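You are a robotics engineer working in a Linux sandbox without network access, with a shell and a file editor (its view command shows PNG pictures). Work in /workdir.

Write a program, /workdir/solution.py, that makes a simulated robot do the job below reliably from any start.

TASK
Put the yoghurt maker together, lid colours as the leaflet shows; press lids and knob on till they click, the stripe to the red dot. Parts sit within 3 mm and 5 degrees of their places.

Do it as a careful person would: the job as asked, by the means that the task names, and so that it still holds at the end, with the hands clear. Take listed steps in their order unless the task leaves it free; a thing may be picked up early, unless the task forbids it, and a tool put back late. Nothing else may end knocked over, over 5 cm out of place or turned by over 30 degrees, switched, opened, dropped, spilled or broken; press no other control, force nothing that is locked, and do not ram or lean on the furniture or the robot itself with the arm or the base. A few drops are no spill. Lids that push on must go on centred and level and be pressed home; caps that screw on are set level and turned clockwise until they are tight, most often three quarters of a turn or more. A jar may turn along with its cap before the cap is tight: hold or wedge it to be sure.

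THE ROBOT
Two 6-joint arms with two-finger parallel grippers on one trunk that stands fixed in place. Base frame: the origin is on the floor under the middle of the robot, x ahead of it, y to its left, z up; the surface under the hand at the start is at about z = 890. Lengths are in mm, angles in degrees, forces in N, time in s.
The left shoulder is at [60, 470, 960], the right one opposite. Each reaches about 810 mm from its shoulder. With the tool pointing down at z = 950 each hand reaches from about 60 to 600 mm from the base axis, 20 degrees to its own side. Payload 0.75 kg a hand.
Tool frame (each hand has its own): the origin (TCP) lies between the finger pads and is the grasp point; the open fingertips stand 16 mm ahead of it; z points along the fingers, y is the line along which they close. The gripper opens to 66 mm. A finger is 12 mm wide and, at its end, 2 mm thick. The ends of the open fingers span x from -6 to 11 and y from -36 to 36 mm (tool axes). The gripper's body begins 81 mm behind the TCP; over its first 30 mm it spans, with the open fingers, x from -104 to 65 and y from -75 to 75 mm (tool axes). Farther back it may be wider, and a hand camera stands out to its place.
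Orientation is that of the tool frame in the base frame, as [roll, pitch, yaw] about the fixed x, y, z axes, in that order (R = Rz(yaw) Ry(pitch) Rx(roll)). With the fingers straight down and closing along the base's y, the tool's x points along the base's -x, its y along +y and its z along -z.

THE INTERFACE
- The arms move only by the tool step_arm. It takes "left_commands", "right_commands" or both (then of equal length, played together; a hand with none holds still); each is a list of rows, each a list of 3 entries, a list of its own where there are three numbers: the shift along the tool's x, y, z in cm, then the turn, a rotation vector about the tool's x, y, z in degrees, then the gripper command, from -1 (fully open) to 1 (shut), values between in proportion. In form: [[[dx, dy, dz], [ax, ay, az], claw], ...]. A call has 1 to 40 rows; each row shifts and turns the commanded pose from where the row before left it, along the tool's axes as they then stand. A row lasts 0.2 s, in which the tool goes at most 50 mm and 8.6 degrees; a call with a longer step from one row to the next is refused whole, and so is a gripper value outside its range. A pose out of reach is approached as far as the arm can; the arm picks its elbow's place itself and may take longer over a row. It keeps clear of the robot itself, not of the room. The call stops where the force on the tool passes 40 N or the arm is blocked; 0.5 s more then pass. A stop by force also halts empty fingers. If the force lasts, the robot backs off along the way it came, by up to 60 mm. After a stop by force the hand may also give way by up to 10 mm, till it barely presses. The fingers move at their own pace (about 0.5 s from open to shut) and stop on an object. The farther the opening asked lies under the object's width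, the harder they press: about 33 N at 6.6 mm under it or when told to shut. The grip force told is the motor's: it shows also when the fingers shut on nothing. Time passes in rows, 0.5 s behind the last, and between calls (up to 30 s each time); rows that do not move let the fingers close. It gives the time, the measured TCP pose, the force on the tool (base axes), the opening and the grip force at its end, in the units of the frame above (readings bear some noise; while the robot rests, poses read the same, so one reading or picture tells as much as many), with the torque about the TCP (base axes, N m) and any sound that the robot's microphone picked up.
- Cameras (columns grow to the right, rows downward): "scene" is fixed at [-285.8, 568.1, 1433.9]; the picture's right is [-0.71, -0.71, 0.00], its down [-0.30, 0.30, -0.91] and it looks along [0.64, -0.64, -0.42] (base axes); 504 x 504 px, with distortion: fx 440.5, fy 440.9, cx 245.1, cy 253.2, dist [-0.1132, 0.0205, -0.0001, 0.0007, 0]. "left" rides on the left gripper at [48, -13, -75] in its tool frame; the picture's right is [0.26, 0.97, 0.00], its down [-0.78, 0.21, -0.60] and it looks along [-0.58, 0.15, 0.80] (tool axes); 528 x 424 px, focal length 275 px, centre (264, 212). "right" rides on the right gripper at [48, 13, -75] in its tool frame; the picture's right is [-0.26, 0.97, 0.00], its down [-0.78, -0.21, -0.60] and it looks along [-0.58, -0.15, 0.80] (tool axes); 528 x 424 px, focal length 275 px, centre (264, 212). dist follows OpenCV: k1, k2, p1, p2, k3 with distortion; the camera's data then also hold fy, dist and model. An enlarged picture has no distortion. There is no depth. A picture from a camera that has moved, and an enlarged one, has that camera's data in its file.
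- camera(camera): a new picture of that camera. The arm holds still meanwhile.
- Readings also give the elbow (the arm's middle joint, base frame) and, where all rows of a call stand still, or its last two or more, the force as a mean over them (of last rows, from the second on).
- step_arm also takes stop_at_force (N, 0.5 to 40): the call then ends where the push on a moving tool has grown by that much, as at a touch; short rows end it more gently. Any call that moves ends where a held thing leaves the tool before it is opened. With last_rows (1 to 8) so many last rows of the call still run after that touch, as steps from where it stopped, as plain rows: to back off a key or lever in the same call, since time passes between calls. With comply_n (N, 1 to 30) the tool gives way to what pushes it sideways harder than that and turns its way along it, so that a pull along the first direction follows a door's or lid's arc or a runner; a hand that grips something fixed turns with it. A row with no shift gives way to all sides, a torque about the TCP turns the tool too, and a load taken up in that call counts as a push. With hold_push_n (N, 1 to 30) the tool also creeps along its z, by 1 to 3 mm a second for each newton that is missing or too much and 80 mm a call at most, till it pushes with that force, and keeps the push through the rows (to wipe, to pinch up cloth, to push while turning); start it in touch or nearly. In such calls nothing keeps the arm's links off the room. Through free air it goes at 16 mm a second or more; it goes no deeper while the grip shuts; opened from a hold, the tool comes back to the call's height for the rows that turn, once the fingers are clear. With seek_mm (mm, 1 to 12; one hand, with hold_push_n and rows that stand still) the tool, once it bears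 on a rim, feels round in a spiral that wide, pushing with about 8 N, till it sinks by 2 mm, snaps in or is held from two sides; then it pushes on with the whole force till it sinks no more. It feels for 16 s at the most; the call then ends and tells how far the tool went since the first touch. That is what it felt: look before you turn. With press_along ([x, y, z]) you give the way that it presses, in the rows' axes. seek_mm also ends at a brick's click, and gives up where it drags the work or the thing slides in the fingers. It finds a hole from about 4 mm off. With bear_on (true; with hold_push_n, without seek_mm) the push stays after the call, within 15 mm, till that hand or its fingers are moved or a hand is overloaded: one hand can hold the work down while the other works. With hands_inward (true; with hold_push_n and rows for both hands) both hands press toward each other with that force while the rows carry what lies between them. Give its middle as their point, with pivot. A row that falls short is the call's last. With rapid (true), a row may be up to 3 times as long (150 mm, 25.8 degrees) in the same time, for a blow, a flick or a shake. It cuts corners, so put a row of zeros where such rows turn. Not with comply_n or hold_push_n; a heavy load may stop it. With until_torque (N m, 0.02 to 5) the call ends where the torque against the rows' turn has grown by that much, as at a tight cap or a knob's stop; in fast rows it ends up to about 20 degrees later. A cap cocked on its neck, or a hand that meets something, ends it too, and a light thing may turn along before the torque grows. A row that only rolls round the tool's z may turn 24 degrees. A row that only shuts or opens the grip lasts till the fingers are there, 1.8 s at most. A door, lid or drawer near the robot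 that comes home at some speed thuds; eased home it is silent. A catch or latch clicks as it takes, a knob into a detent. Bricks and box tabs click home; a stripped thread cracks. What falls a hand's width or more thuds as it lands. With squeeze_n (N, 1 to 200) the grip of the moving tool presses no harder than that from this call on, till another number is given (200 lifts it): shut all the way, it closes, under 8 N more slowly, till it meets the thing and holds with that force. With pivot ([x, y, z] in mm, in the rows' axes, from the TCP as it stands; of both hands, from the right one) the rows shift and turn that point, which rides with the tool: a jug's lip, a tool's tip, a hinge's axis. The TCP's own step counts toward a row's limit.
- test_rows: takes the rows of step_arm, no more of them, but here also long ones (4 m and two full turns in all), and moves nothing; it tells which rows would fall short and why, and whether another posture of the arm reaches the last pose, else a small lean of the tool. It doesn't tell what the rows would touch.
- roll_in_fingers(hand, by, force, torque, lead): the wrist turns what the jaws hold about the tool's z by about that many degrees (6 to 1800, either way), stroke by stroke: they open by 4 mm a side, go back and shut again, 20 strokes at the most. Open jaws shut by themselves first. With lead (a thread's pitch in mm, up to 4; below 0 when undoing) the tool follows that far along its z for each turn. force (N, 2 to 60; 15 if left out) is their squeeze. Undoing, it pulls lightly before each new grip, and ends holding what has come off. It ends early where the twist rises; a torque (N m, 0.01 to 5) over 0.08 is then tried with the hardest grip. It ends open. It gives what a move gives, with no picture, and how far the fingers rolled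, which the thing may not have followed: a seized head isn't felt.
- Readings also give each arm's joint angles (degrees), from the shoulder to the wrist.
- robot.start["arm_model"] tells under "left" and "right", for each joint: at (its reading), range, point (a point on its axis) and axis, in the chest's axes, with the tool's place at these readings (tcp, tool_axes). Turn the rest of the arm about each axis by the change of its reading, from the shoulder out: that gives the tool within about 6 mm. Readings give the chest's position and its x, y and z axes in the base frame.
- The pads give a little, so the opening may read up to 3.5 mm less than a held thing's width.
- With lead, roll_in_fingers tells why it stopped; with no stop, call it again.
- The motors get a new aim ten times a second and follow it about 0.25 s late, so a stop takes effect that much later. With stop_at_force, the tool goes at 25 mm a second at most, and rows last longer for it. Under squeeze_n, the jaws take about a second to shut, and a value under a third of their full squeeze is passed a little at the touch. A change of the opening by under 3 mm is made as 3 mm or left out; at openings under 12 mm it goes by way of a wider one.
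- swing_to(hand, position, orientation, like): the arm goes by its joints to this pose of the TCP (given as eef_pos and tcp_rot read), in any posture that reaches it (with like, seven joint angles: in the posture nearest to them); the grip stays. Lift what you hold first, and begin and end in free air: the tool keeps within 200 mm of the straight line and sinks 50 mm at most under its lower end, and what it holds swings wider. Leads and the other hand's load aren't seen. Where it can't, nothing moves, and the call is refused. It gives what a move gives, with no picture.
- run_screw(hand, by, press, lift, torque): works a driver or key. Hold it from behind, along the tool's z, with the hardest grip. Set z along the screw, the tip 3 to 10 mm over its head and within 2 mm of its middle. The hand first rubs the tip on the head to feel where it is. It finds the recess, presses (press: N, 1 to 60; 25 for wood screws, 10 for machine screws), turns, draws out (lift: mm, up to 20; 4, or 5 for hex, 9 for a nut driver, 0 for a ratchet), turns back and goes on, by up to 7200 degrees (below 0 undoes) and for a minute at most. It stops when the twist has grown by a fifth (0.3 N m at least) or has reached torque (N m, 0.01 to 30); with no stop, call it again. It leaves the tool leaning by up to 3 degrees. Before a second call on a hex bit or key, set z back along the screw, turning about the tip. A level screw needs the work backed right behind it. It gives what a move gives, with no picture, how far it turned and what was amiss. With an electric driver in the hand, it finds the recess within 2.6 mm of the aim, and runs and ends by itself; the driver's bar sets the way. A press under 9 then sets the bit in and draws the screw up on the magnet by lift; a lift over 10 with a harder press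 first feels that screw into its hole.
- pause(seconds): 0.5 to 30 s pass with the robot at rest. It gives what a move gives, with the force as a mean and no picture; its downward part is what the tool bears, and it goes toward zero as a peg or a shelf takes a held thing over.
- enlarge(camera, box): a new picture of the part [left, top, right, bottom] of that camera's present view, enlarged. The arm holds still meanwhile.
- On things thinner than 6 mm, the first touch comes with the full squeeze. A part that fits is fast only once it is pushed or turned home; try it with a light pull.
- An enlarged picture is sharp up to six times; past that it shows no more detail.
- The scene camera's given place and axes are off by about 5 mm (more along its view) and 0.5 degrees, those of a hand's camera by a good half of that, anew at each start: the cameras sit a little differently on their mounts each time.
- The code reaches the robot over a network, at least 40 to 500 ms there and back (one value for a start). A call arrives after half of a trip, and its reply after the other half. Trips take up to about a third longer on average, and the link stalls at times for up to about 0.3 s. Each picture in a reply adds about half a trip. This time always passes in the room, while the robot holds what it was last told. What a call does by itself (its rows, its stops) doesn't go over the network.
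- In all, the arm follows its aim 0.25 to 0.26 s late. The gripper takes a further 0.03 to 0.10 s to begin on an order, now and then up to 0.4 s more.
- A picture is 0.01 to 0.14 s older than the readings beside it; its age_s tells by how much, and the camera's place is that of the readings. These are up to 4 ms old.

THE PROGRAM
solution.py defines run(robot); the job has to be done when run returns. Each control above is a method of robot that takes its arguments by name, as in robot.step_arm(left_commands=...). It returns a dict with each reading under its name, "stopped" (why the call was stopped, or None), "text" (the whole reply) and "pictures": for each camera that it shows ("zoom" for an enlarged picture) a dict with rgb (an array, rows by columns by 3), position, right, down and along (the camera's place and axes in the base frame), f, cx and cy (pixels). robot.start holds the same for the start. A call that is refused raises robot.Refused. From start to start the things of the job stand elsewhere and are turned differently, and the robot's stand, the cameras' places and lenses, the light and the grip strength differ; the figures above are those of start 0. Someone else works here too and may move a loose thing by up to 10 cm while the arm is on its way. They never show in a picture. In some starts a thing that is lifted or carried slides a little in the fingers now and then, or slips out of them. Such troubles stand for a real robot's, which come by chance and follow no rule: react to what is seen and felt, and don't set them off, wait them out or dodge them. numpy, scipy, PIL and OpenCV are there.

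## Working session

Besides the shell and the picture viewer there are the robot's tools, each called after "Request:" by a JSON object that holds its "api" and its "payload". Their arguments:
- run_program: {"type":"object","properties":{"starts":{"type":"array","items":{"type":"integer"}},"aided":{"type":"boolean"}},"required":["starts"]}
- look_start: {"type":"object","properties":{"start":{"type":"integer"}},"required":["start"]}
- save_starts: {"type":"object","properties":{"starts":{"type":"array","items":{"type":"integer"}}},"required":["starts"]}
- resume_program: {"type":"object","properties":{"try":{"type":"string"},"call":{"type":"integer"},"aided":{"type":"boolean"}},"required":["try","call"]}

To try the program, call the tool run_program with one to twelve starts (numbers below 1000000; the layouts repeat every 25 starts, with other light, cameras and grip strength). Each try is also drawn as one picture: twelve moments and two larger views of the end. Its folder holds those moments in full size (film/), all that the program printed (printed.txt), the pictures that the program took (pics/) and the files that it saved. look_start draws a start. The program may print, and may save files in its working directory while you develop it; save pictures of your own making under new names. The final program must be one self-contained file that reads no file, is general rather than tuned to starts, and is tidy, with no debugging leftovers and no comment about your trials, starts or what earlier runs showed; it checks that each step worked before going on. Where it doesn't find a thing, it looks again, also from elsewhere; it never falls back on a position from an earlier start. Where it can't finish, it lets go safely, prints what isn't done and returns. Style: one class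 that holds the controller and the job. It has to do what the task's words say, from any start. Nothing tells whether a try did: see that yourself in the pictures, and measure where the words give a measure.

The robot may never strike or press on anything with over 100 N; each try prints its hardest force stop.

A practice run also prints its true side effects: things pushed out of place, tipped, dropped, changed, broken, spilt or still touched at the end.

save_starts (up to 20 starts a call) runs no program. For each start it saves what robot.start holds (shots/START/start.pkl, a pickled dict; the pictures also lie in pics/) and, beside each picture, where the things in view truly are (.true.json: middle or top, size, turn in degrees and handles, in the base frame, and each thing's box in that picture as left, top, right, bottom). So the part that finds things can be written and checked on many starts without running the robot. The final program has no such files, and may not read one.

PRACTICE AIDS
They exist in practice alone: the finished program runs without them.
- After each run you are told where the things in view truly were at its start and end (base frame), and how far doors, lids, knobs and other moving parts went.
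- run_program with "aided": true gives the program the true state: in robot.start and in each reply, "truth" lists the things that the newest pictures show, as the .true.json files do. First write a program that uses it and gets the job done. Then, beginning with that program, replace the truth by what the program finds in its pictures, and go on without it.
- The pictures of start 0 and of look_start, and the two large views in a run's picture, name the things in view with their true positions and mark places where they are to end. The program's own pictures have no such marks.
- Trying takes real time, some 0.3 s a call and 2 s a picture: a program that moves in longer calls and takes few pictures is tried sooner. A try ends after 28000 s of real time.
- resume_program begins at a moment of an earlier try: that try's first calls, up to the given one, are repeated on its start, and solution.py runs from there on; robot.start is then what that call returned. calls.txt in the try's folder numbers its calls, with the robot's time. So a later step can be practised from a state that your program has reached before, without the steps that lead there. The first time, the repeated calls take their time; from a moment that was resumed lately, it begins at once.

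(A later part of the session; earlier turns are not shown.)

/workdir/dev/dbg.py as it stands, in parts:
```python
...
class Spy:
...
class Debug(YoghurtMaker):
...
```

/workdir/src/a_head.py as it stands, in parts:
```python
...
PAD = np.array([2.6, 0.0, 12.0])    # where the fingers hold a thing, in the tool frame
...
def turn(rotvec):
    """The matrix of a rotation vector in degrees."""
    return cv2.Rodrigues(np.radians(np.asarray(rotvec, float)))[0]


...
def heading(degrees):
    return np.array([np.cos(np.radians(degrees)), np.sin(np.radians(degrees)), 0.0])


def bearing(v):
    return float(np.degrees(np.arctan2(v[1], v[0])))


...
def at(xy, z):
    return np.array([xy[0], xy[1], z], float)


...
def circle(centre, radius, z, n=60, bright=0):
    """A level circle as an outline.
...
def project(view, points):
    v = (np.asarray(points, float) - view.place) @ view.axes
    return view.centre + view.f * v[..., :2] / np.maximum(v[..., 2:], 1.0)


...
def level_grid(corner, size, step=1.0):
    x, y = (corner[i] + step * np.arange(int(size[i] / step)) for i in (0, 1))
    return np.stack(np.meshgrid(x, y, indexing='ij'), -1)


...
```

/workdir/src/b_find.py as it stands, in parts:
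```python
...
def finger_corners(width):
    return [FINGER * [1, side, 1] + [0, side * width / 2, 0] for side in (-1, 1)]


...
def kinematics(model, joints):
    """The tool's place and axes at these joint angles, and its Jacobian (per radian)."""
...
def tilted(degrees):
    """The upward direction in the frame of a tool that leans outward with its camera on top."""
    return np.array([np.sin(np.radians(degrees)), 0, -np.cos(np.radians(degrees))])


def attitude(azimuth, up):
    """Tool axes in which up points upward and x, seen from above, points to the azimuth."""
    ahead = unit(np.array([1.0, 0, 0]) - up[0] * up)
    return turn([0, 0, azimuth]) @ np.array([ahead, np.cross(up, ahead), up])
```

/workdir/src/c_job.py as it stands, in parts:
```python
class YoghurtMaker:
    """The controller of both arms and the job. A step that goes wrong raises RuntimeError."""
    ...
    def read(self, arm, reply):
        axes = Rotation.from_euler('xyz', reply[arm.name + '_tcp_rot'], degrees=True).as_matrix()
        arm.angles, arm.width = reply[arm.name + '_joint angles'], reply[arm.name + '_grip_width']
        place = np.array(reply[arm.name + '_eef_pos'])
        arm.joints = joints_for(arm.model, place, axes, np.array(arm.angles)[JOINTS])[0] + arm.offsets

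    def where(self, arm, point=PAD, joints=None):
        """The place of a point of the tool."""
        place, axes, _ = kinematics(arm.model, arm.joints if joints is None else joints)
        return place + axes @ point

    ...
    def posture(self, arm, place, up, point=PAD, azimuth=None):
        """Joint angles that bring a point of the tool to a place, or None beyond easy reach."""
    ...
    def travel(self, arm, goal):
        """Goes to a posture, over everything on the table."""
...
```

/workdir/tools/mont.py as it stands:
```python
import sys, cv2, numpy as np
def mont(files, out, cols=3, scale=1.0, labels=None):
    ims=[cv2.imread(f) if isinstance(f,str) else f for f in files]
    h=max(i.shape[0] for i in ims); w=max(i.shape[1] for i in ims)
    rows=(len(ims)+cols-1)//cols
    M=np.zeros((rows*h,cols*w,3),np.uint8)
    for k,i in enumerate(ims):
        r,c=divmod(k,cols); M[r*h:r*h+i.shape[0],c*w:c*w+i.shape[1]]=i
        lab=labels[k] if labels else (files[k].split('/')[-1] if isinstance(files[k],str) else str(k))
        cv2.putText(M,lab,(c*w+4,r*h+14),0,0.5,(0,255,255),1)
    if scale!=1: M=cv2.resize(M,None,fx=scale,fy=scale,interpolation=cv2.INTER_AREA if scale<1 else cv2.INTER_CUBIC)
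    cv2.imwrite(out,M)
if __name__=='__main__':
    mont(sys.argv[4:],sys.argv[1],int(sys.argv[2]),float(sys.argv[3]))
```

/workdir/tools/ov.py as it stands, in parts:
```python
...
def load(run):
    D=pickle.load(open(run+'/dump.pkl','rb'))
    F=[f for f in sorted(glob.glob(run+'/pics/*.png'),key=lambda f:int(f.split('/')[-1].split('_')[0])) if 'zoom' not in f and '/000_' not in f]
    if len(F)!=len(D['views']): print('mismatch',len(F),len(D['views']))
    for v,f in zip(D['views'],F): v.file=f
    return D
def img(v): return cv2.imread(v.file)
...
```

View /workdir/runs/028_start8/film.png

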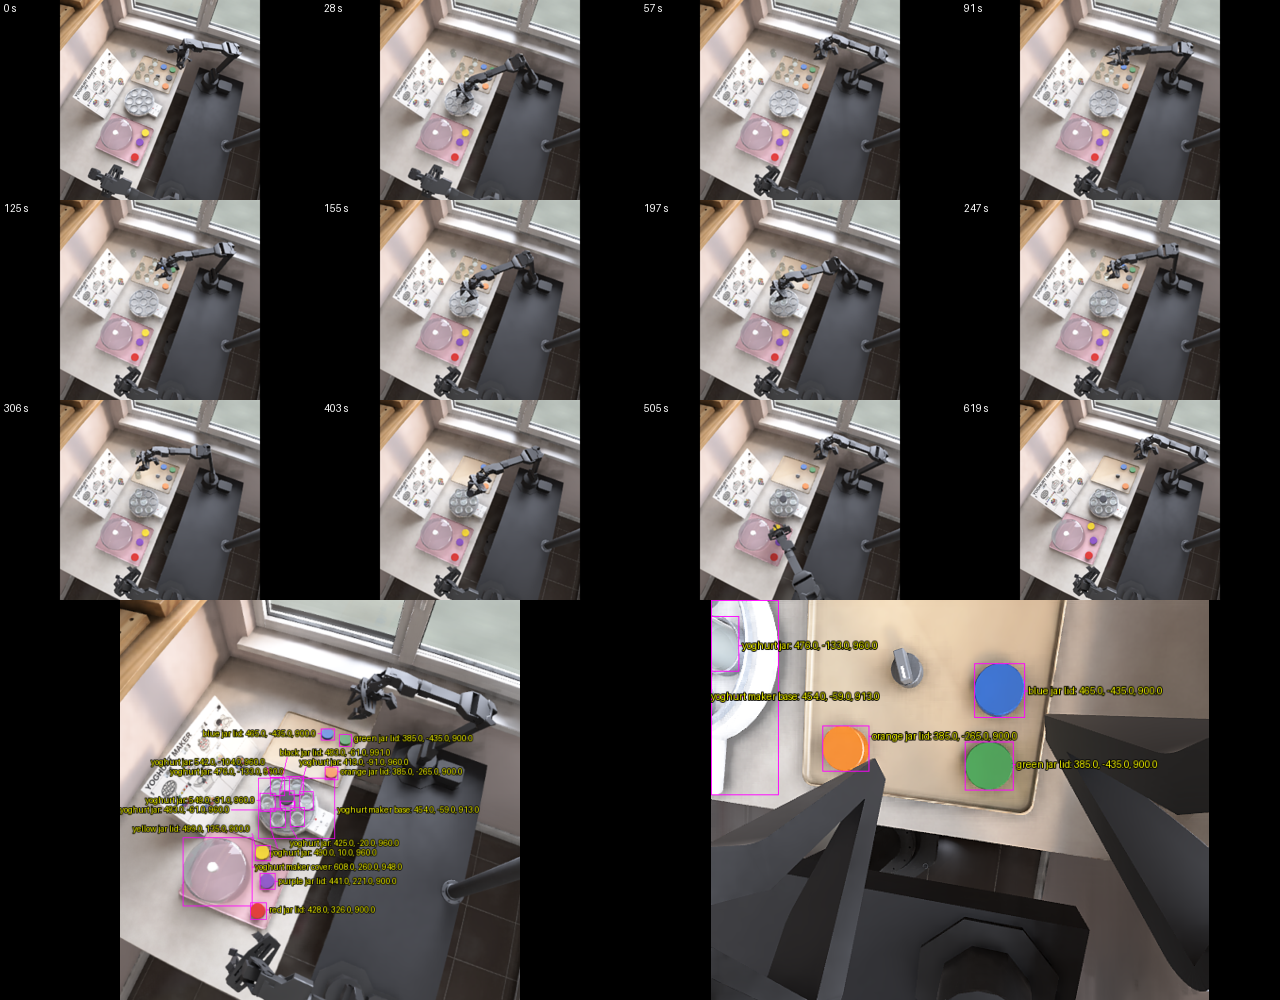

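```bash
cd /workdir && cat tools/ov3.py; cat tools/ov.py; ls runs/028_start8/film runs/028_start8/pics | head -30; cat start0/pics/000_scene.json | head -50; ls shots | head -3; ls shots/0 shots/0/* | head
```

```text
import sys; sys.path.insert(0,'/workdir/tools')
from ov import *
# ov3.py RUN:call,call ... [raw] : plain size overlays, three in a row
ims=[]
for a in sys.argv[1:]:
    if ':' not in a: continue
    run,calls=a.split(':'); D=load('/workdir/runs/'+run)
    for c in calls.split(','):
        v=[v for v in D['views'] if v.call==int(c)][0]; im=img(v)
        cols=[(0,0,255),(0,255,0),(255,0,0),(0,255,255),(255,0,255),(255,255,0)]
        if 'raw' not in sys.argv:
            for i,(p,s,pl,ax) in enumerate(v.fits):
                for q in project(Record(**{**vars(v),'place':pl,'axes':ax}),p): cv2.circle(im,tuple(q.round().astype(int)),0 if len(p)>100 else 1,cols[i%6],-1)
        cv2.putText(im,run[-3:]+':'+c,(30,20),0,0.6,(0,0,255),2); ims.append(im)
mont(ims,'/workdir/view/a.png',min(3,len(ims)),1)
import sys,pickle,glob,numpy as np,cv2
sys.path.insert(0,'/workdir/tools')
from mont import mont
exec(open('/workdir/src/a_head.py').read()+open('/workdir/src/b_find.py').read())
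def load(run):
    D=pickle.load(open(run+'/dump.pkl','rb'))
    F=[f for f in sorted(glob.glob(run+'/pics/*.png'),key=lambda f:int(f.split('/')[-1].split('_')[0])) if 'zoom' not in f and '/000_' not in f]
    if len(F)!=len(D['views']): print('mismatch',len(F),len(D['views']))
    for v,f in zip(D['views'],F): v.file=f
    return D
def img(v): return cv2.imread(v.file)
def overlay(v,which=None,S=2,crop=None,draw=True):
    im=cv2.resize(img(v),None,fx=S,fy=S,interpolation=cv2.INTER_CUBIC)
    cols=[(0,0,255),(0,255,0),(255,0,0),(0,255,255),(255,0,255),(255,255,0)]
    for i,(p,s,pl,ax) in enumerate(v.fits):
        if not draw or which is not None and i not in which: continue
        w=Record(**{**vars(v),'place':pl,'axes':ax})
        for q in project(w,p): cv2.circle(im,tuple(((q+0.5)*S-0.5).round().astype(int)),0 if S<3 else 1,cols[i%6],-1)
    if crop: im=im[crop[1]*S:crop[3]*S,crop[0]*S:crop[2]*S]
    cv2.putText(im,str(v.call),(30,30),0,0.7,(0,0,255),2)
    return im
if __name__=='__main__':
    D=load(sys.argv[1]); calls=[int(a) for a in sys.argv[2:] if a.isdigit()]
    ims=[overlay(v,draw='raw' not in sys.argv) for v in D['views'] if v.call in calls]
    mont(ims,'/workdir/view/a.png',min(2,len(ims)),0.75 if len(ims)>2 else 1)
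runs/028_start8/film:
00_0s.png
01_28s.png
02_57s.png
03_91s.png
04_125s.png
05_155s.png
06_197s.png
07_247s.png
08_306s.png
09_403s.png
10_505s.png
11_619s.png

runs/028_start8/pics:
000_left.json
000_left.png
000_right.json
000_right.png
000_scene.json
000_scene.png
005_right.json
005_right.png
008_right.json
008_right.png
010_right.json
010_right.png
012_right.json
012_right.png
016_right.json
{"position": [-285.8, 568.1, 1433.9], "right": [-0.7088, -0.7054, 0.0], "down": [-0.2983, 0.2997, -0.9062], "along": [0.6393, -0.6423, -0.4228], "f": 440.5, "cx": 245.1, "cy": 253.2, "fy": 440.9, "dist": [-0.1132, 0.0205, -0.0001, 0.0007, 0], "model": "radial", "age_s": 0.079}0
1
10
shots/0/start.pkl

shots/0:
pics
start.pkl

shots/0/pics:
000_left.json
000_left.png
000_left.true.json
```

```bash
cd /workdir && python tools/ov3.py 028_start8:263,279,281 028_start0:13,17,22 raw; python - <<'E'
import json
d=json.load(open('/workdir/shots/0/pics/000_scene.true.json'))
T=d['things'] if isinstance(d,dict) else d
for t in T:
    if 'cover' in t['name'] or 'base' in t['name'] or 'knob' in t['name'] or 'tray' in t['name']: print(t)
print(set(t['name'] for t in T))
E
grep -h "#NEWPLACE" runs/02[678]*/log.txt | awk '{print $1,$2,$4,$5,$6,$7,$8,$9,$10,$11}' | wc -l
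for r in runs/026* runs/027* runs/028*; do echo $r; grep "#NEWPLACE" $r/log.txt | head -4 | cut -c1-100; done
```

```text
{'name': 'yoghurt maker base', 'centre': [533.0, -65.0, 913.0], 'size': [228.0, 288.0, 46.0], 'yaw': -89.0, 'tilt': 0, 'foot_top_z': [890.0, 936.0], 'box': [142, 237, 244, 296]}
{'name': 'yoghurt maker cover', 'centre': [552.0, 242.0, 948.0], 'size': [220.0, 220.0, 109.0], 'yaw': -85.0, 'tilt': 0, 'foot_top_z': [894.0, 1003.0], 'box': [74, 258, 132, 340]}
{'yellow jar lid', 'green jar lid', 'red jar lid', 'yoghurt maker base', 'blue jar lid', 'yoghurt maker cover', 'black jar lid', 'orange jar lid', 'yoghurt jar', 'purple jar lid'}
65
runs/026_start0
[21 39]   #NEWPLACE yoghurt maker base [505.0, -52.0, 913.0] -88.0 0
[23 44]   #NEWPLACE yoghurt maker base [451.0, -57.0, 913.0] -88.0 0
[208 385]   #NEWPLACE yoghurt jar [633.0, -451.0, 919.0] 7.0 90
runs/026_start1
[19 32]   #NEWPLACE yoghurt maker base [449.0, -46.0, 913.0] -88.0 0
[21 35]   #NEWPLACE yoghurt maker base [427.0, -44.0, 913.0] -87.0 0
[527 859]   #NEWPLACE purple jar lid [374.0, 235.0, 900.0] 92.0 0
runs/026_start2
[21 40]   #NEWPLACE yoghurt maker base [462.0, -39.0, 913.0] -85.0 0
[23 44]   #NEWPLACE yoghurt maker base [421.0, -35.0, 913.0] -85.0 0
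runs/026_start3
[22 40]   #NEWPLACE yoghurt maker base [489.0, -37.0, 913.0] -90.0 0
[24 44]   #NEWPLACE yoghurt maker base [431.0, -34.0, 913.0] -86.0 0
runs/026_start4
[22 37]   #NEWPLACE yoghurt maker base [448.0, -39.0, 913.0] -95.0 0
[24 40]   #NEWPLACE yoghurt maker base [428.0, -37.0, 913.0] -94.0 0
[173 289]   #NEWPLACE yoghurt jar [577.0, -344.0, 928.0] -91.0 0
[174 289]   #NEWPLACE yoghurt jar [570.0, -338.0, 928.0] -91.0 0
runs/026_start5
[19 36]   #NEWPLACE yoghurt maker base [503.0, -37.0, 913.0] -97.0 0
[21 41]   #NEWPLACE yoghurt maker base [433.0, -33.0, 913.0] -94.0 0
runs/027_start0
[22 40]   #NEWPLACE yoghurt maker base [506.0, -54.0, 913.0] -88.0 0
[24 45]   #NEWPLACE yoghurt maker base [451.0, -59.0, 913.0] -88.0 0
runs/027_start10
[23 45]   #NEWPLACE yoghurt maker base [541.0, -47.0, 913.0] -87.0 0
[25 51]   #NEWPLACE yoghurt maker base [453.0, -55.0, 913.0] -88.0 0
runs/027_start11
[22 38]   #NEWPLACE yoghurt maker base [475.0, -42.0, 913.0] -89.0 0
[24 42]   #NEWPLACE yoghurt maker base [453.0, -52.0, 913.0] -89.0 0
runs/027_start12
[21 42]   #NEWPLACE yoghurt maker base [449.0, -40.0, 913.0] -96.0 0
[23 45]   #NEWPLACE yoghurt maker base [429.0, -36.0, 913.0] -95.0 0
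[197 398]   #NEWPLACE yoghurt jar [633.0, -219.0, 928.0] -81.0 0
runs/027_start6
[20 40]   #NEWPLACE yoghurt maker base [465.0, -37.0, 913.0] -84.0 0
[22 44]   #NEWPLACE yoghurt maker base [417.0, -32.0, 913.0] -84.0 0
[69 145]   #NEWPLACE yoghurt jar [456.0, -244.0, 928.0] -89.0 0
runs/027_start7
[19 33]   #NEWPLACE yoghurt maker base [445.0, -43.0, 913.0] -88.0 0
[21 36]   #NEWPLACE yoghurt maker base [432.0, -37.0, 913.0] -86.0 0
runs/027_start8
[19 32]   #NEWPLACE yoghurt maker base [468.0, -58.0, 913.0] -96.0 0
[21 34]   #NEWPLACE yoghurt maker base [456.0, -58.0, 913.0] -95.0 0
runs/027_start9
[20 36]   #NEWPLACE yoghurt maker base [496.0, -42.0, 913.0] -89.0 0
[22 40]   #NEWPLACE yoghurt maker base [437.0, -38.0, 913.0] -87.0 0
[183 310]   #NEWPLACE yoghurt jar [539.0, -259.0, 919.0] 68.0 90
runs/028_start0
[12 26]   #NEWPLACE yoghurt maker base [485.0, -59.0, 913.0] -89.0 0
[13 26]   #NEWPLACE yoghurt maker base [473.0, -57.0, 913.0] -89.0 0
[14 28]   #NEWPLACE yoghurt maker base [436.0, -52.0, 913.0] -89.0 0
runs/028_start12
[19 40]   #NEWPLACE yoghurt maker base [448.0, -41.0, 913.0] -96.0 0
[21 43]   #NEWPLACE yoghurt maker base [426.0, -35.0, 913.0] -94.0 0
runs/028_start7
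[19 34]   #NEWPLACE yoghurt maker base [444.0, -44.0, 913.0] -87.0 0
[21 36]   #NEWPLACE yoghurt maker base [429.0, -36.0, 913.0] -86.0 0
[67 122]   #NEWPLACE yoghurt jar [443.0, -235.0, 928.0] -92.0 0
runs/028_start8
[19 33]   #NEWPLACE yoghurt maker base [465.0, -58.0, 913.0] -96.0 0
[21 36]   #NEWPLACE yoghurt maker base [455.0, -58.0, 913.0] -96.0 0
[264 457]   #NEWPLACE yellow jar lid [449.0, 129.0, 900.0] -92.0 0
[282 498]   #NEWPLACE yoghurt maker cover [566.0, 237.0, 948.0] -90.0 0
```

View /workdir/view/a.png

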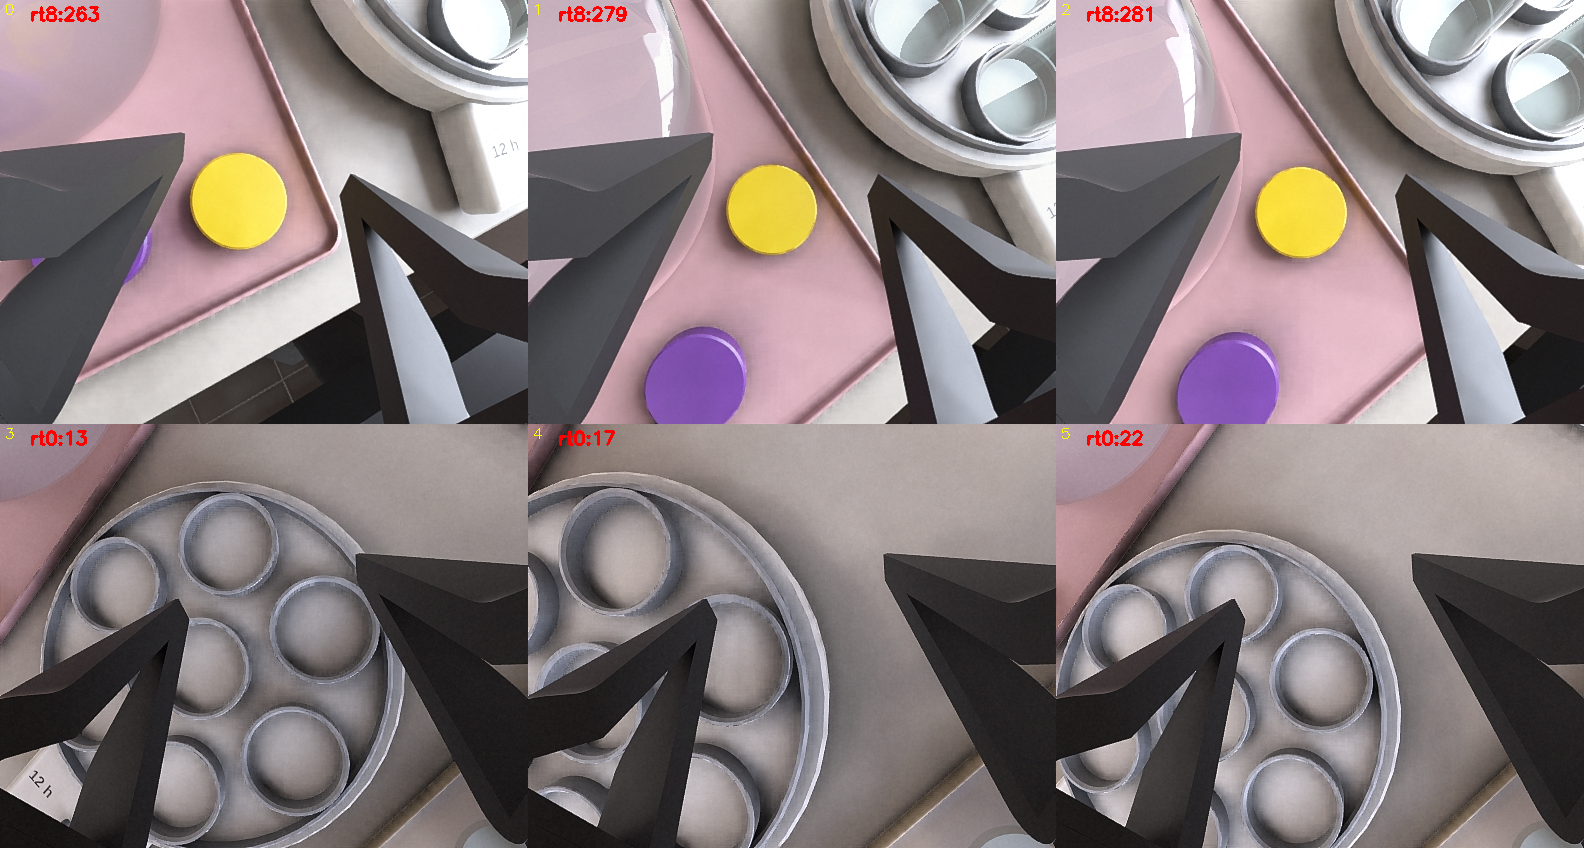

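```bash
cd /workdir && cat build.sh && cat > dev/x_shape.py <<'E'

def run(robot):
    job=Debug(Spy(robot)); arm=job.left
    S=robot.start['pictures']['scene']
    cam=np.array(S['position'])
    for az in (0,45,-45,-90,-135):
        P=np.array([330,330,1100.])
        goal=job.posture(arm,P,tilted(0),PAD,az)
        job.travel(arm,goal)
        p=job.where(arm,np.array([0,0,-70.]))-cam
        u=S['cx']+S['f']*(p@S['right'])/(p@S['along']); v=S['cy']+S['f']*(p@S['down'])/(p@S['along'])
        r=robot.enlarge(camera='scene',box=[int(u-75),int(v-75),int(u+75),int(v+75)])['pictures']['zoom']
        place,axes,_=kinematics(arm.model,arm.joints)
        pickle.dump(dict(pic=r,place=place,axes=axes),open('shape_%d.pkl'%az,'wb'))
E
./build.sh dev/x_shape.py
```

```text
#!/bin/sh
cd /workdir
if [ "$1" = final ]; then cat src/a_head.py src/b_find.py src/c_job.py > solution.py; else cat src/a_head.py src/b_find.py src/c_job.py dev/dbg.py $1 > solution.py; fi
python3 -m py_compile solution.py
```

Request:
{"api": "run_program", "payload": {"starts": [1]}}

```text
start 1: the program ran to its end; ended at 33 s after 13 calls; force stops 0; side effects: none; picture: runs/029_start1/film.png
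truly, at the start (base frame, mm): yoghurt maker base middle [468.0, -20.0, 913.0], turned -88.0 degrees; yoghurt jar middle [625.0, -215.0, 928.0], turned -90.0 degrees; yoghurt jar middle [625.0, -300.0, 928.0], turned -90.0 degrees; yoghurt jar middle [625.0, -385.0, 928.0], turned -90.0 degrees; yoghurt jar middle [545.0, -215.0, 928.0], turned -90.0 degrees; yoghurt jar middle [545.0, -300.0, 928.0], turned -90.0 degrees; yoghurt jar middle [550.0, -403.0, 928.0], turned -80.0 degrees; yoghurt jar middle [465.0, -215.0, 928.0], turned -90.0 degrees; yoghurt maker cover middle [551.0, 273.0, 948.0], turned -89.0 degrees; red jar lid middle [379.0, 360.0, 900.0], turned -89.0 degrees; orange jar lid middle [385.0, -215.0, 900.0], turned -90.0 degrees; yellow jar lid middle [382.0, 180.0, 900.0], turned -89.0 degrees; green jar lid middle [385.0, -385.0, 900.0], turned -90.0 degrees; blue jar lid middle [465.0, -385.0, 900.0], turned -90.0 degrees; purple jar lid middle [359.0, 290.0, 900.0], turned 91.0 degrees; black jar lid middle [385.0, -300.0, 900.0], turned -90.0 degrees
truly, at the end (base frame, mm): yoghurt maker base middle [468.0, -20.0, 913.0], turned -88.0 degrees; yoghurt jar middle [625.0, -215.0, 928.0], turned -90.0 degrees; yoghurt jar middle [625.0, -300.0, 928.0], turned -90.0 degrees; yoghurt jar middle [625.0, -385.0, 928.0], turned -90.0 degrees; yoghurt jar middle [545.0, -215.0, 928.0], turned -90.0 degrees; yoghurt jar middle [545.0, -300.0, 928.0], turned -90.0 degrees; yoghurt jar middle [550.0, -403.0, 928.0], turned -80.0 degrees; yoghurt jar middle [465.0, -215.0, 928.0], turned -90.0 degrees; yoghurt maker cover middle [551.0, 273.0, 948.0], turned -89.0 degrees; red jar lid middle [379.0, 360.0, 900.0], turned -89.0 degrees; orange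 jar lid middle [385.0, -215.0, 900.0], turned -90.0 degrees; yellow jar lid middle [382.0, 180.0, 900.0], turned -89.0 degrees; green jar lid middle [385.0, -385.0, 900.0], turned -90.0 degrees; blue jar lid middle [465.0, -385.0, 900.0], turned -90.0 degrees; purple jar lid middle [359.0, 290.0, 900.0], turned 91.0 degrees; black jar lid middle [385.0, -300.0, 900.0], turned -90.0 degrees
```

```bash
cd /workdir && cat > /tmp/sh.py <<'E'
import sys; sys.path.insert(0,'/workdir/tools')
from ov import *
ims=[]
for az in (0,45,-45,-90,-135):
    d=pickle.load(open('/workdir/runs/029_start1/shape_%d.pkl'%az,'rb')); r=d['pic']
    v=Record(place=np.array(r['position']),axes=np.array([r['right'],r['down'],r['along']]).T,f=r['f'],centre=np.array([r['cx'],r['cy']]))
    im=r['rgb'][...,::-1].copy()
    im=np.clip((im/255.)**0.6*255,0,255).astype(np.uint8)
    def P(p): return tuple(project(v,d['place']+d['axes']@np.array(p,float)).round().astype(int))
    for x in (-104,65):
        cv2.line(im,P([x,-75,-81]),P([x,75,-81]),(0,0,255) if x<0 else (0,255,0),1)
    for y in (-75,75): cv2.line(im,P([-104,y,-81]),P([65,y,-81]),(255,0,0),1)
    for c in finger_corners(66):
        for p in c: cv2.circle(im,P(p),2,(0,255,255),-1)
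    ims.append(im); print(im.shape)
mont(ims,'/workdir/view/a.png',3,1)
E
python /tmp/sh.py
```

```text
(504, 504, 3)
(504, 504, 3)
(504, 504, 3)
(504, 504, 3)
(504, 504, 3)
```

View /workdir/view/a.png

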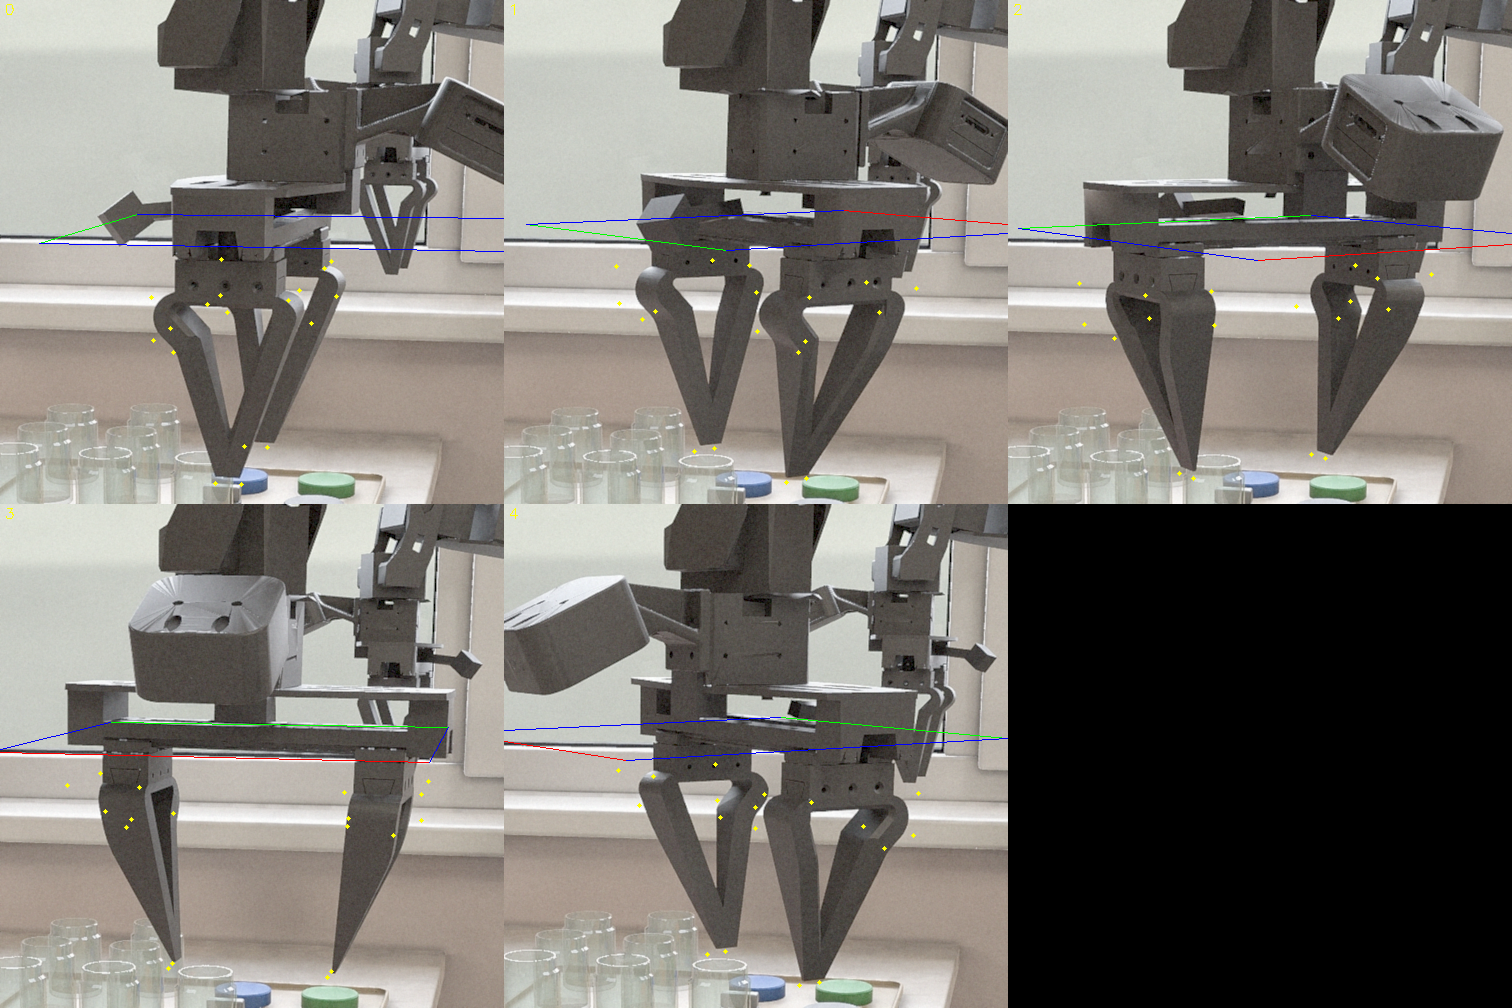

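```bash
cd /workdir && python - <<'E'
import sys; sys.path.insert(0,'/workdir/tools')
from ov import *
for r,a,b in (('026_start0',205,225),('027_start9',180,200)):
    D=load('/workdir/runs/'+r); print([v.call for v in D['views'] if a<=v.call<=b])
E
python tools/ov3.py 026_start0:216,218,220 027_start9:187,191,193 raw
```

```text
[212, 214, 216, 218, 220, 222, 225]
[187, 189, 191, 193, 195, 197, 200]
```

View /workdir/view/a.png

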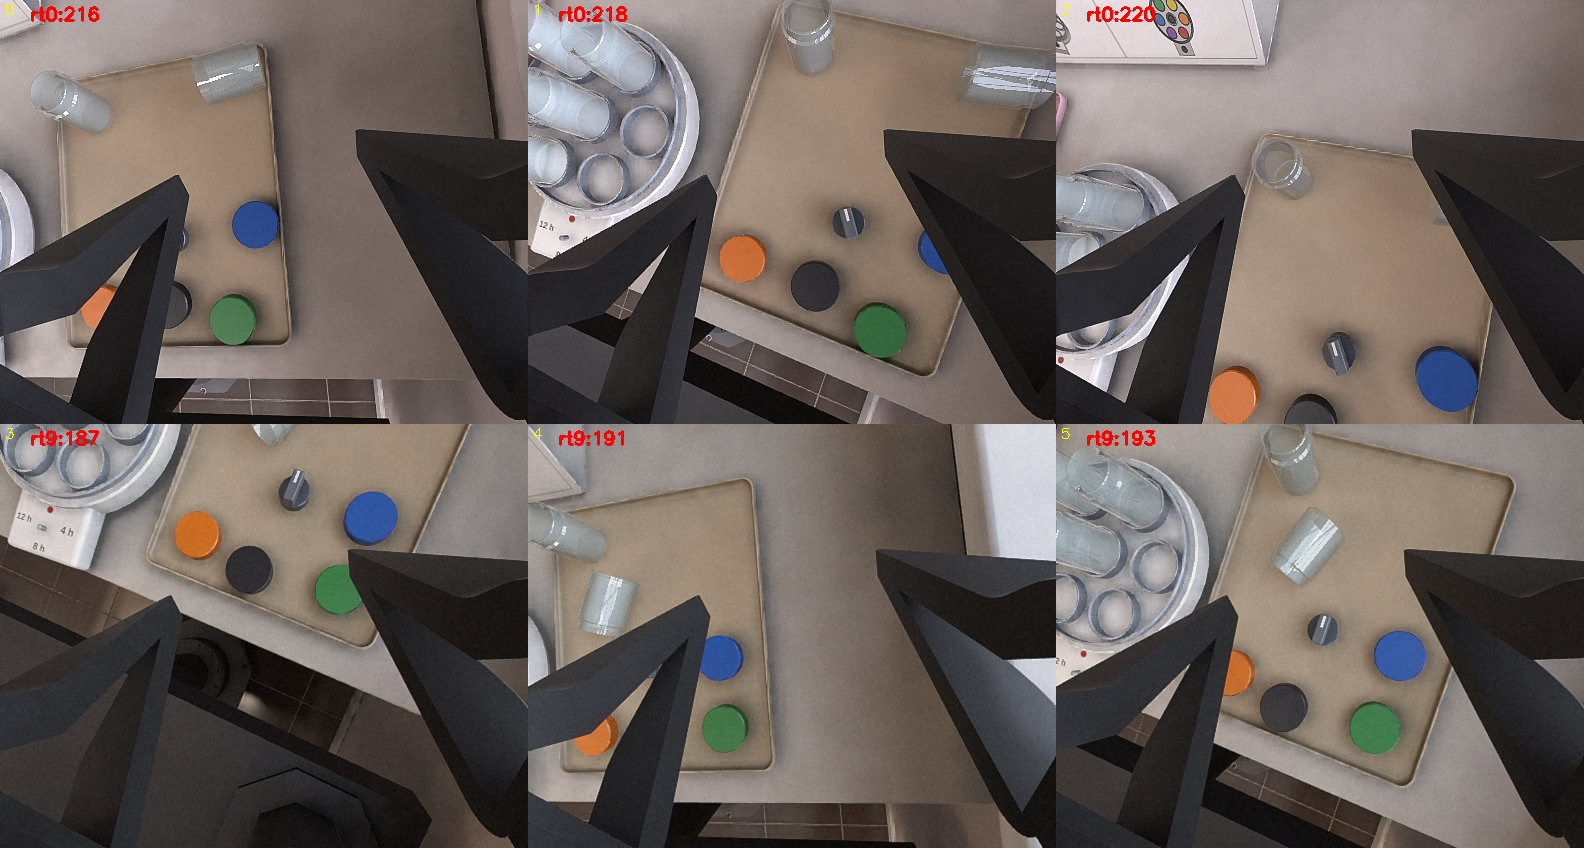

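```bash
cd /workdir && cat > /tmp/ly.py <<'E'
import sys; sys.path.insert(0,'/workdir/tools')
from ov import *
ims=[]
for r,calls,c,m in (('027_start9',(191,193,195,197),(539,-259,919),158),('026_start0',(216,218,222,225),(633,-451,919),-83)):
    D=load('/workdir/runs/'+r)
    for v in D['views']:
        if v.call in calls:
            im=img(v); g=level_grid((-60,-50),(120,100),0.3)
            P=np.array(c)+g@turn([0,0,m])[:,:2].T
            o=cv2.remap(im,project(v,P).astype(np.float32),None,cv2.INTER_CUBIC)
            for s in (-34,34): cv2.line(o,(0,int((60+s)/0.3)),(25,int((60+s)/0.3)),(0,0,255))
            for s in (-25,25): cv2.line(o,(int((50+s)/0.3),0),(int((50+s)/0.3),25),(0,0,255))
            print(v.call,((v.place-np.array(c))@turn([0,0,m])).round())
            ims.append(o)
mont(ims,'/workdir/view/a.png',4,1)
E
python /tmp/ly.py
```

```text
191 [-30. 275. 284.]
193 [ 38. 113. 280.]
195 [-63. 100. 276.]
197 [-167.  235.  270.]
216 [  51. -175.  283.]
218 [-124. -158.  280.]
222 [ 84. -38. 272.]
225 [-179. -381.  183.]
```

View /workdir/view/a.png

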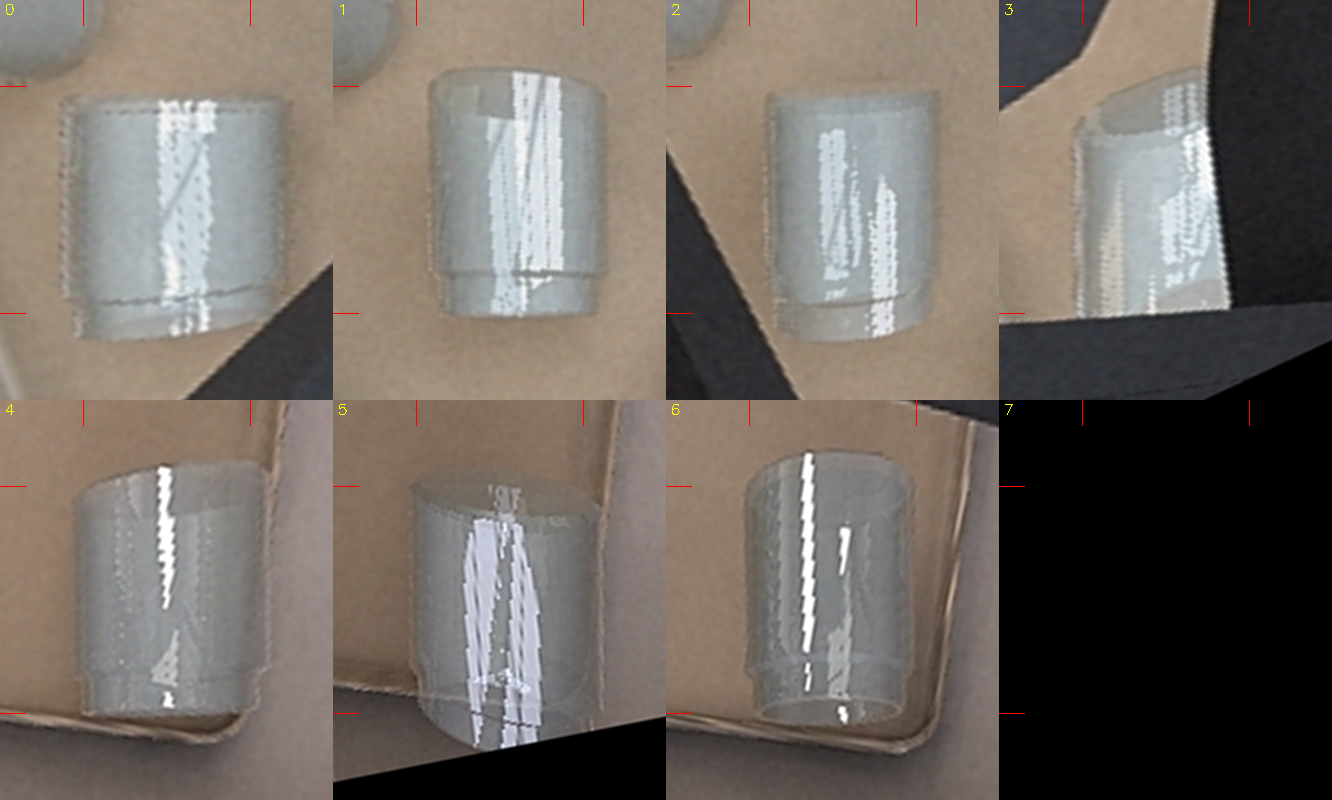

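```bash
cd /workdir && grep -h "survey right" runs/026_start0/log.txt runs/027_start9/log.txt runs/028*/log.txt | sed -E "s/'(red|orange|green|blue|black|yellow|purple)': \[[^]]*\],? ?//g" | cut -c1-230; cat > /tmp/reach.py <<'E'
import sys,pickle; sys.path.insert(0,'/workdir/tools')
from ov import *
exec(open('/workdir/src/c_job.py').read())
class R: start=pickle.load(open('/workdir/shots/0/start.pkl','rb'))
job=YoghurtMaker(R); arm=job.right
import time
print('max tilt toward bottom; rows radius; columns azimuth-radial')
for r in (400,450,500,550,600,650,700,750):
    P=at(arm.shoulder+r*heading(15),919); row=[]
    for d in range(0,181,20):
        az=15+d; got=None
        for t in (45,35,20,0,-20,-40,-50):
            for roll in (0,15,-15,30,-30,40,-40):
                A=turn(roll*heading(az))@attitude(az,tilted(t))
                j=job.posture(arm,P,A[2],PAD,bearing(A[:,0]))
                if j is not None: got=(t,roll); break
            if got: break
        row.append('%8s'%('%d/%d'%got if got else '-'))
    print(r,*row)
print(arm.model.limits)
E
time python /tmp/reach.py
```

```text
[66 127] survey right {'jar': [(545, -266, 0.72), (543, -461, 0.7), (465, -266, 0.7), (637, -438, 0.66), (625, -266, 0.63), (545, -351, 0.63), (624, -351, 0.56)], 'knob': [(461, -361, 0.9), (254, -231, 0.58)]}
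[222 406] survey right {'jar': [(625, -266, 0.53), (251, -291, 0.28)], 'knob': [(460, -361, 0.85), (243, -271, 0.57)]}
[239 442] survey right {'jar': [(625, -265, 0.44), (240, -230, 0.3)], 'knob': [(461, -361, 0.91), (279, -162, 0.52)]}
[256 476] survey right {'jar': [(625, -266, 0.51)], 'knob': [(461, -360, 0.9), (253, -233, 0.57)]}
[296 548] survey right {'jar': [(255, -298, 0.29)], 'knob': [(461, -361, 0.82), (246, -274, 0.6)]}
[313 583] survey right {'jar': [(240, -230, 0.3)], 'knob': [(461, -361, 0.9)]}
[334 624] survey right {'jar': [(275, -245, 0.26)], 'knob': [(461, -360, 0.87), (252, -231, 0.64)]}
[355 666] survey right {'jar': [], 'knob': [(461, -361, 0.85), (248, -279, 0.54)]}
[367 692] survey right {'jar': [(240, -226, 0.26)], 'knob': [(461, -361, 0.91), (281, -162, 0.5)]}
[388 733] survey right {'jar': [], 'knob': [(461, -360, 0.89), (252, -231, 0.56)]}
[400 759] survey right {'jar': [], 'knob': [(461, -361, 0.88), (247, -275, 0.53)]}
[412 785] survey right {'jar': [(244, -225, 0.28)], 'knob': [(460, -361, 0.89), (279, -160, 0.52)]}
[65 116] survey right {'jar': [(463, -222, 0.57), (542, -393, 0.56), (623, -222, 0.54), (542, -307, 0.54), (530, -213, 0.52), (612, -295, 0.5), (770, -415, 0.49)], 'knob': [(463, -305, 0.85)]}
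[197 330] survey right {'jar': [(622, -222, 0.48), (775, -413, 0.37), (258, -295, 0.25)], 'knob': [(461, -305, 0.79), (240, -275, 0.55)]}
[214 359] survey right {'jar': [(775, -412, 0.41), (622, -221, 0.4), (244, -230, 0.27)], 'knob': [(463, -305, 0.79)]}
[235 395] survey right {'jar': [(623, -222, 0.53), (770, -415, 0.48)], 'knob': [(462, -305, 0.84), (284, -183, 0.52)]}
[341 560] survey right {'jar': [], 'knob': [(461, -305, 0.79), (240, -278, 0.57)]}
[354 584] survey right {'jar': [], 'knob': [(463, -305, 0.8)]}
[366 605] survey right {'jar': [], 'knob': [(463, -305, 0.83)]}
[378 628] survey right {'jar': [], 'knob': [(461, -305, 0.8), (247, -274, 0.55)]}
[390 650] survey right {'jar': [(246, -227, 0.25)], 'knob': [(462, -305, 0.82)]}
[411 686] survey right {'jar': [], 'knob': [(463, -306, 0.8)]}
[423 708] survey right {'jar': [], 'knob': [(462, -304, 0.8), (247, -275, 0.55)]}
[435 731] survey right {'jar': [(245, -227, 0.25)], 'knob': [(463, -305, 0.82)]}
[67 138] survey right {'jar': [(549, -301, 0.6), (467, -204, 0.56), (549, -387, 0.56), (549, -217, 0.55), (629, -216, 0.51), (648, -292, 0.43), (776, -390, 0.36)], 'knob': [(469, -301, 0.84)]}
[65 112] survey right {'jar': [(547, -393, 0.6), (548, -222, 0.56), (550, -325, 0.55), (468, -221, 0.53), (776, -431, 0.53), (628, -222, 0.51), (628, -307, 0.47)], 'knob': [(450, -308, 0.75)]}
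[68 117] survey right {'jar': [(542, -432, 0.65), (541, -262, 0.64), (461, -262, 0.64), (621, -262, 0.58), (541, -347, 0.56), (620, -346, 0.55), (750, -454, 0.54)], 'knob': [(475, -327, 0.89), (788, -474, 0.51)]}
max tilt toward bottom; rows radius; columns azimuth-radial
400    0/-15     45/0     45/0     45/0     45/0     45/0     45/0     45/0     45/0     45/0
450    0/-15     45/0     45/0     45/0     45/0     45/0     45/0     45/0     35/0     20/0
500    0/-15     45/0     45/0     45/0     45/0     45/0   45/-15   45/-30     20/0     20/0
550    0/-30     45/0     45/0     45/0     45/0   45/-15   45/-30   20/-30      0/0      0/0
600        -     45/0     45/0     45/0   45/-15   45/-30   35/-40    0/-15    0/-30    -20/0
650        -     45/0     45/0     45/0   45/-30   35/-40    0/-30    0/-40  -20/-15    -40/0
700        -     45/0   45/-15   45/-30   35/-40    0/-40  -20/-30  -20/-30    -40/0    -40/0
750        -   45/-30   45/-30        -        -        -        -  -40/-40  -40/-40    -50/0
[[-175.  175.]
 [-104.   70.]
 [   2.  178.]
 [-175.  175.]
 [-105.  126.]
 [-175.  175.]]
real	0m8.940s
user	0m9.046s
sys	0m0.048s
```

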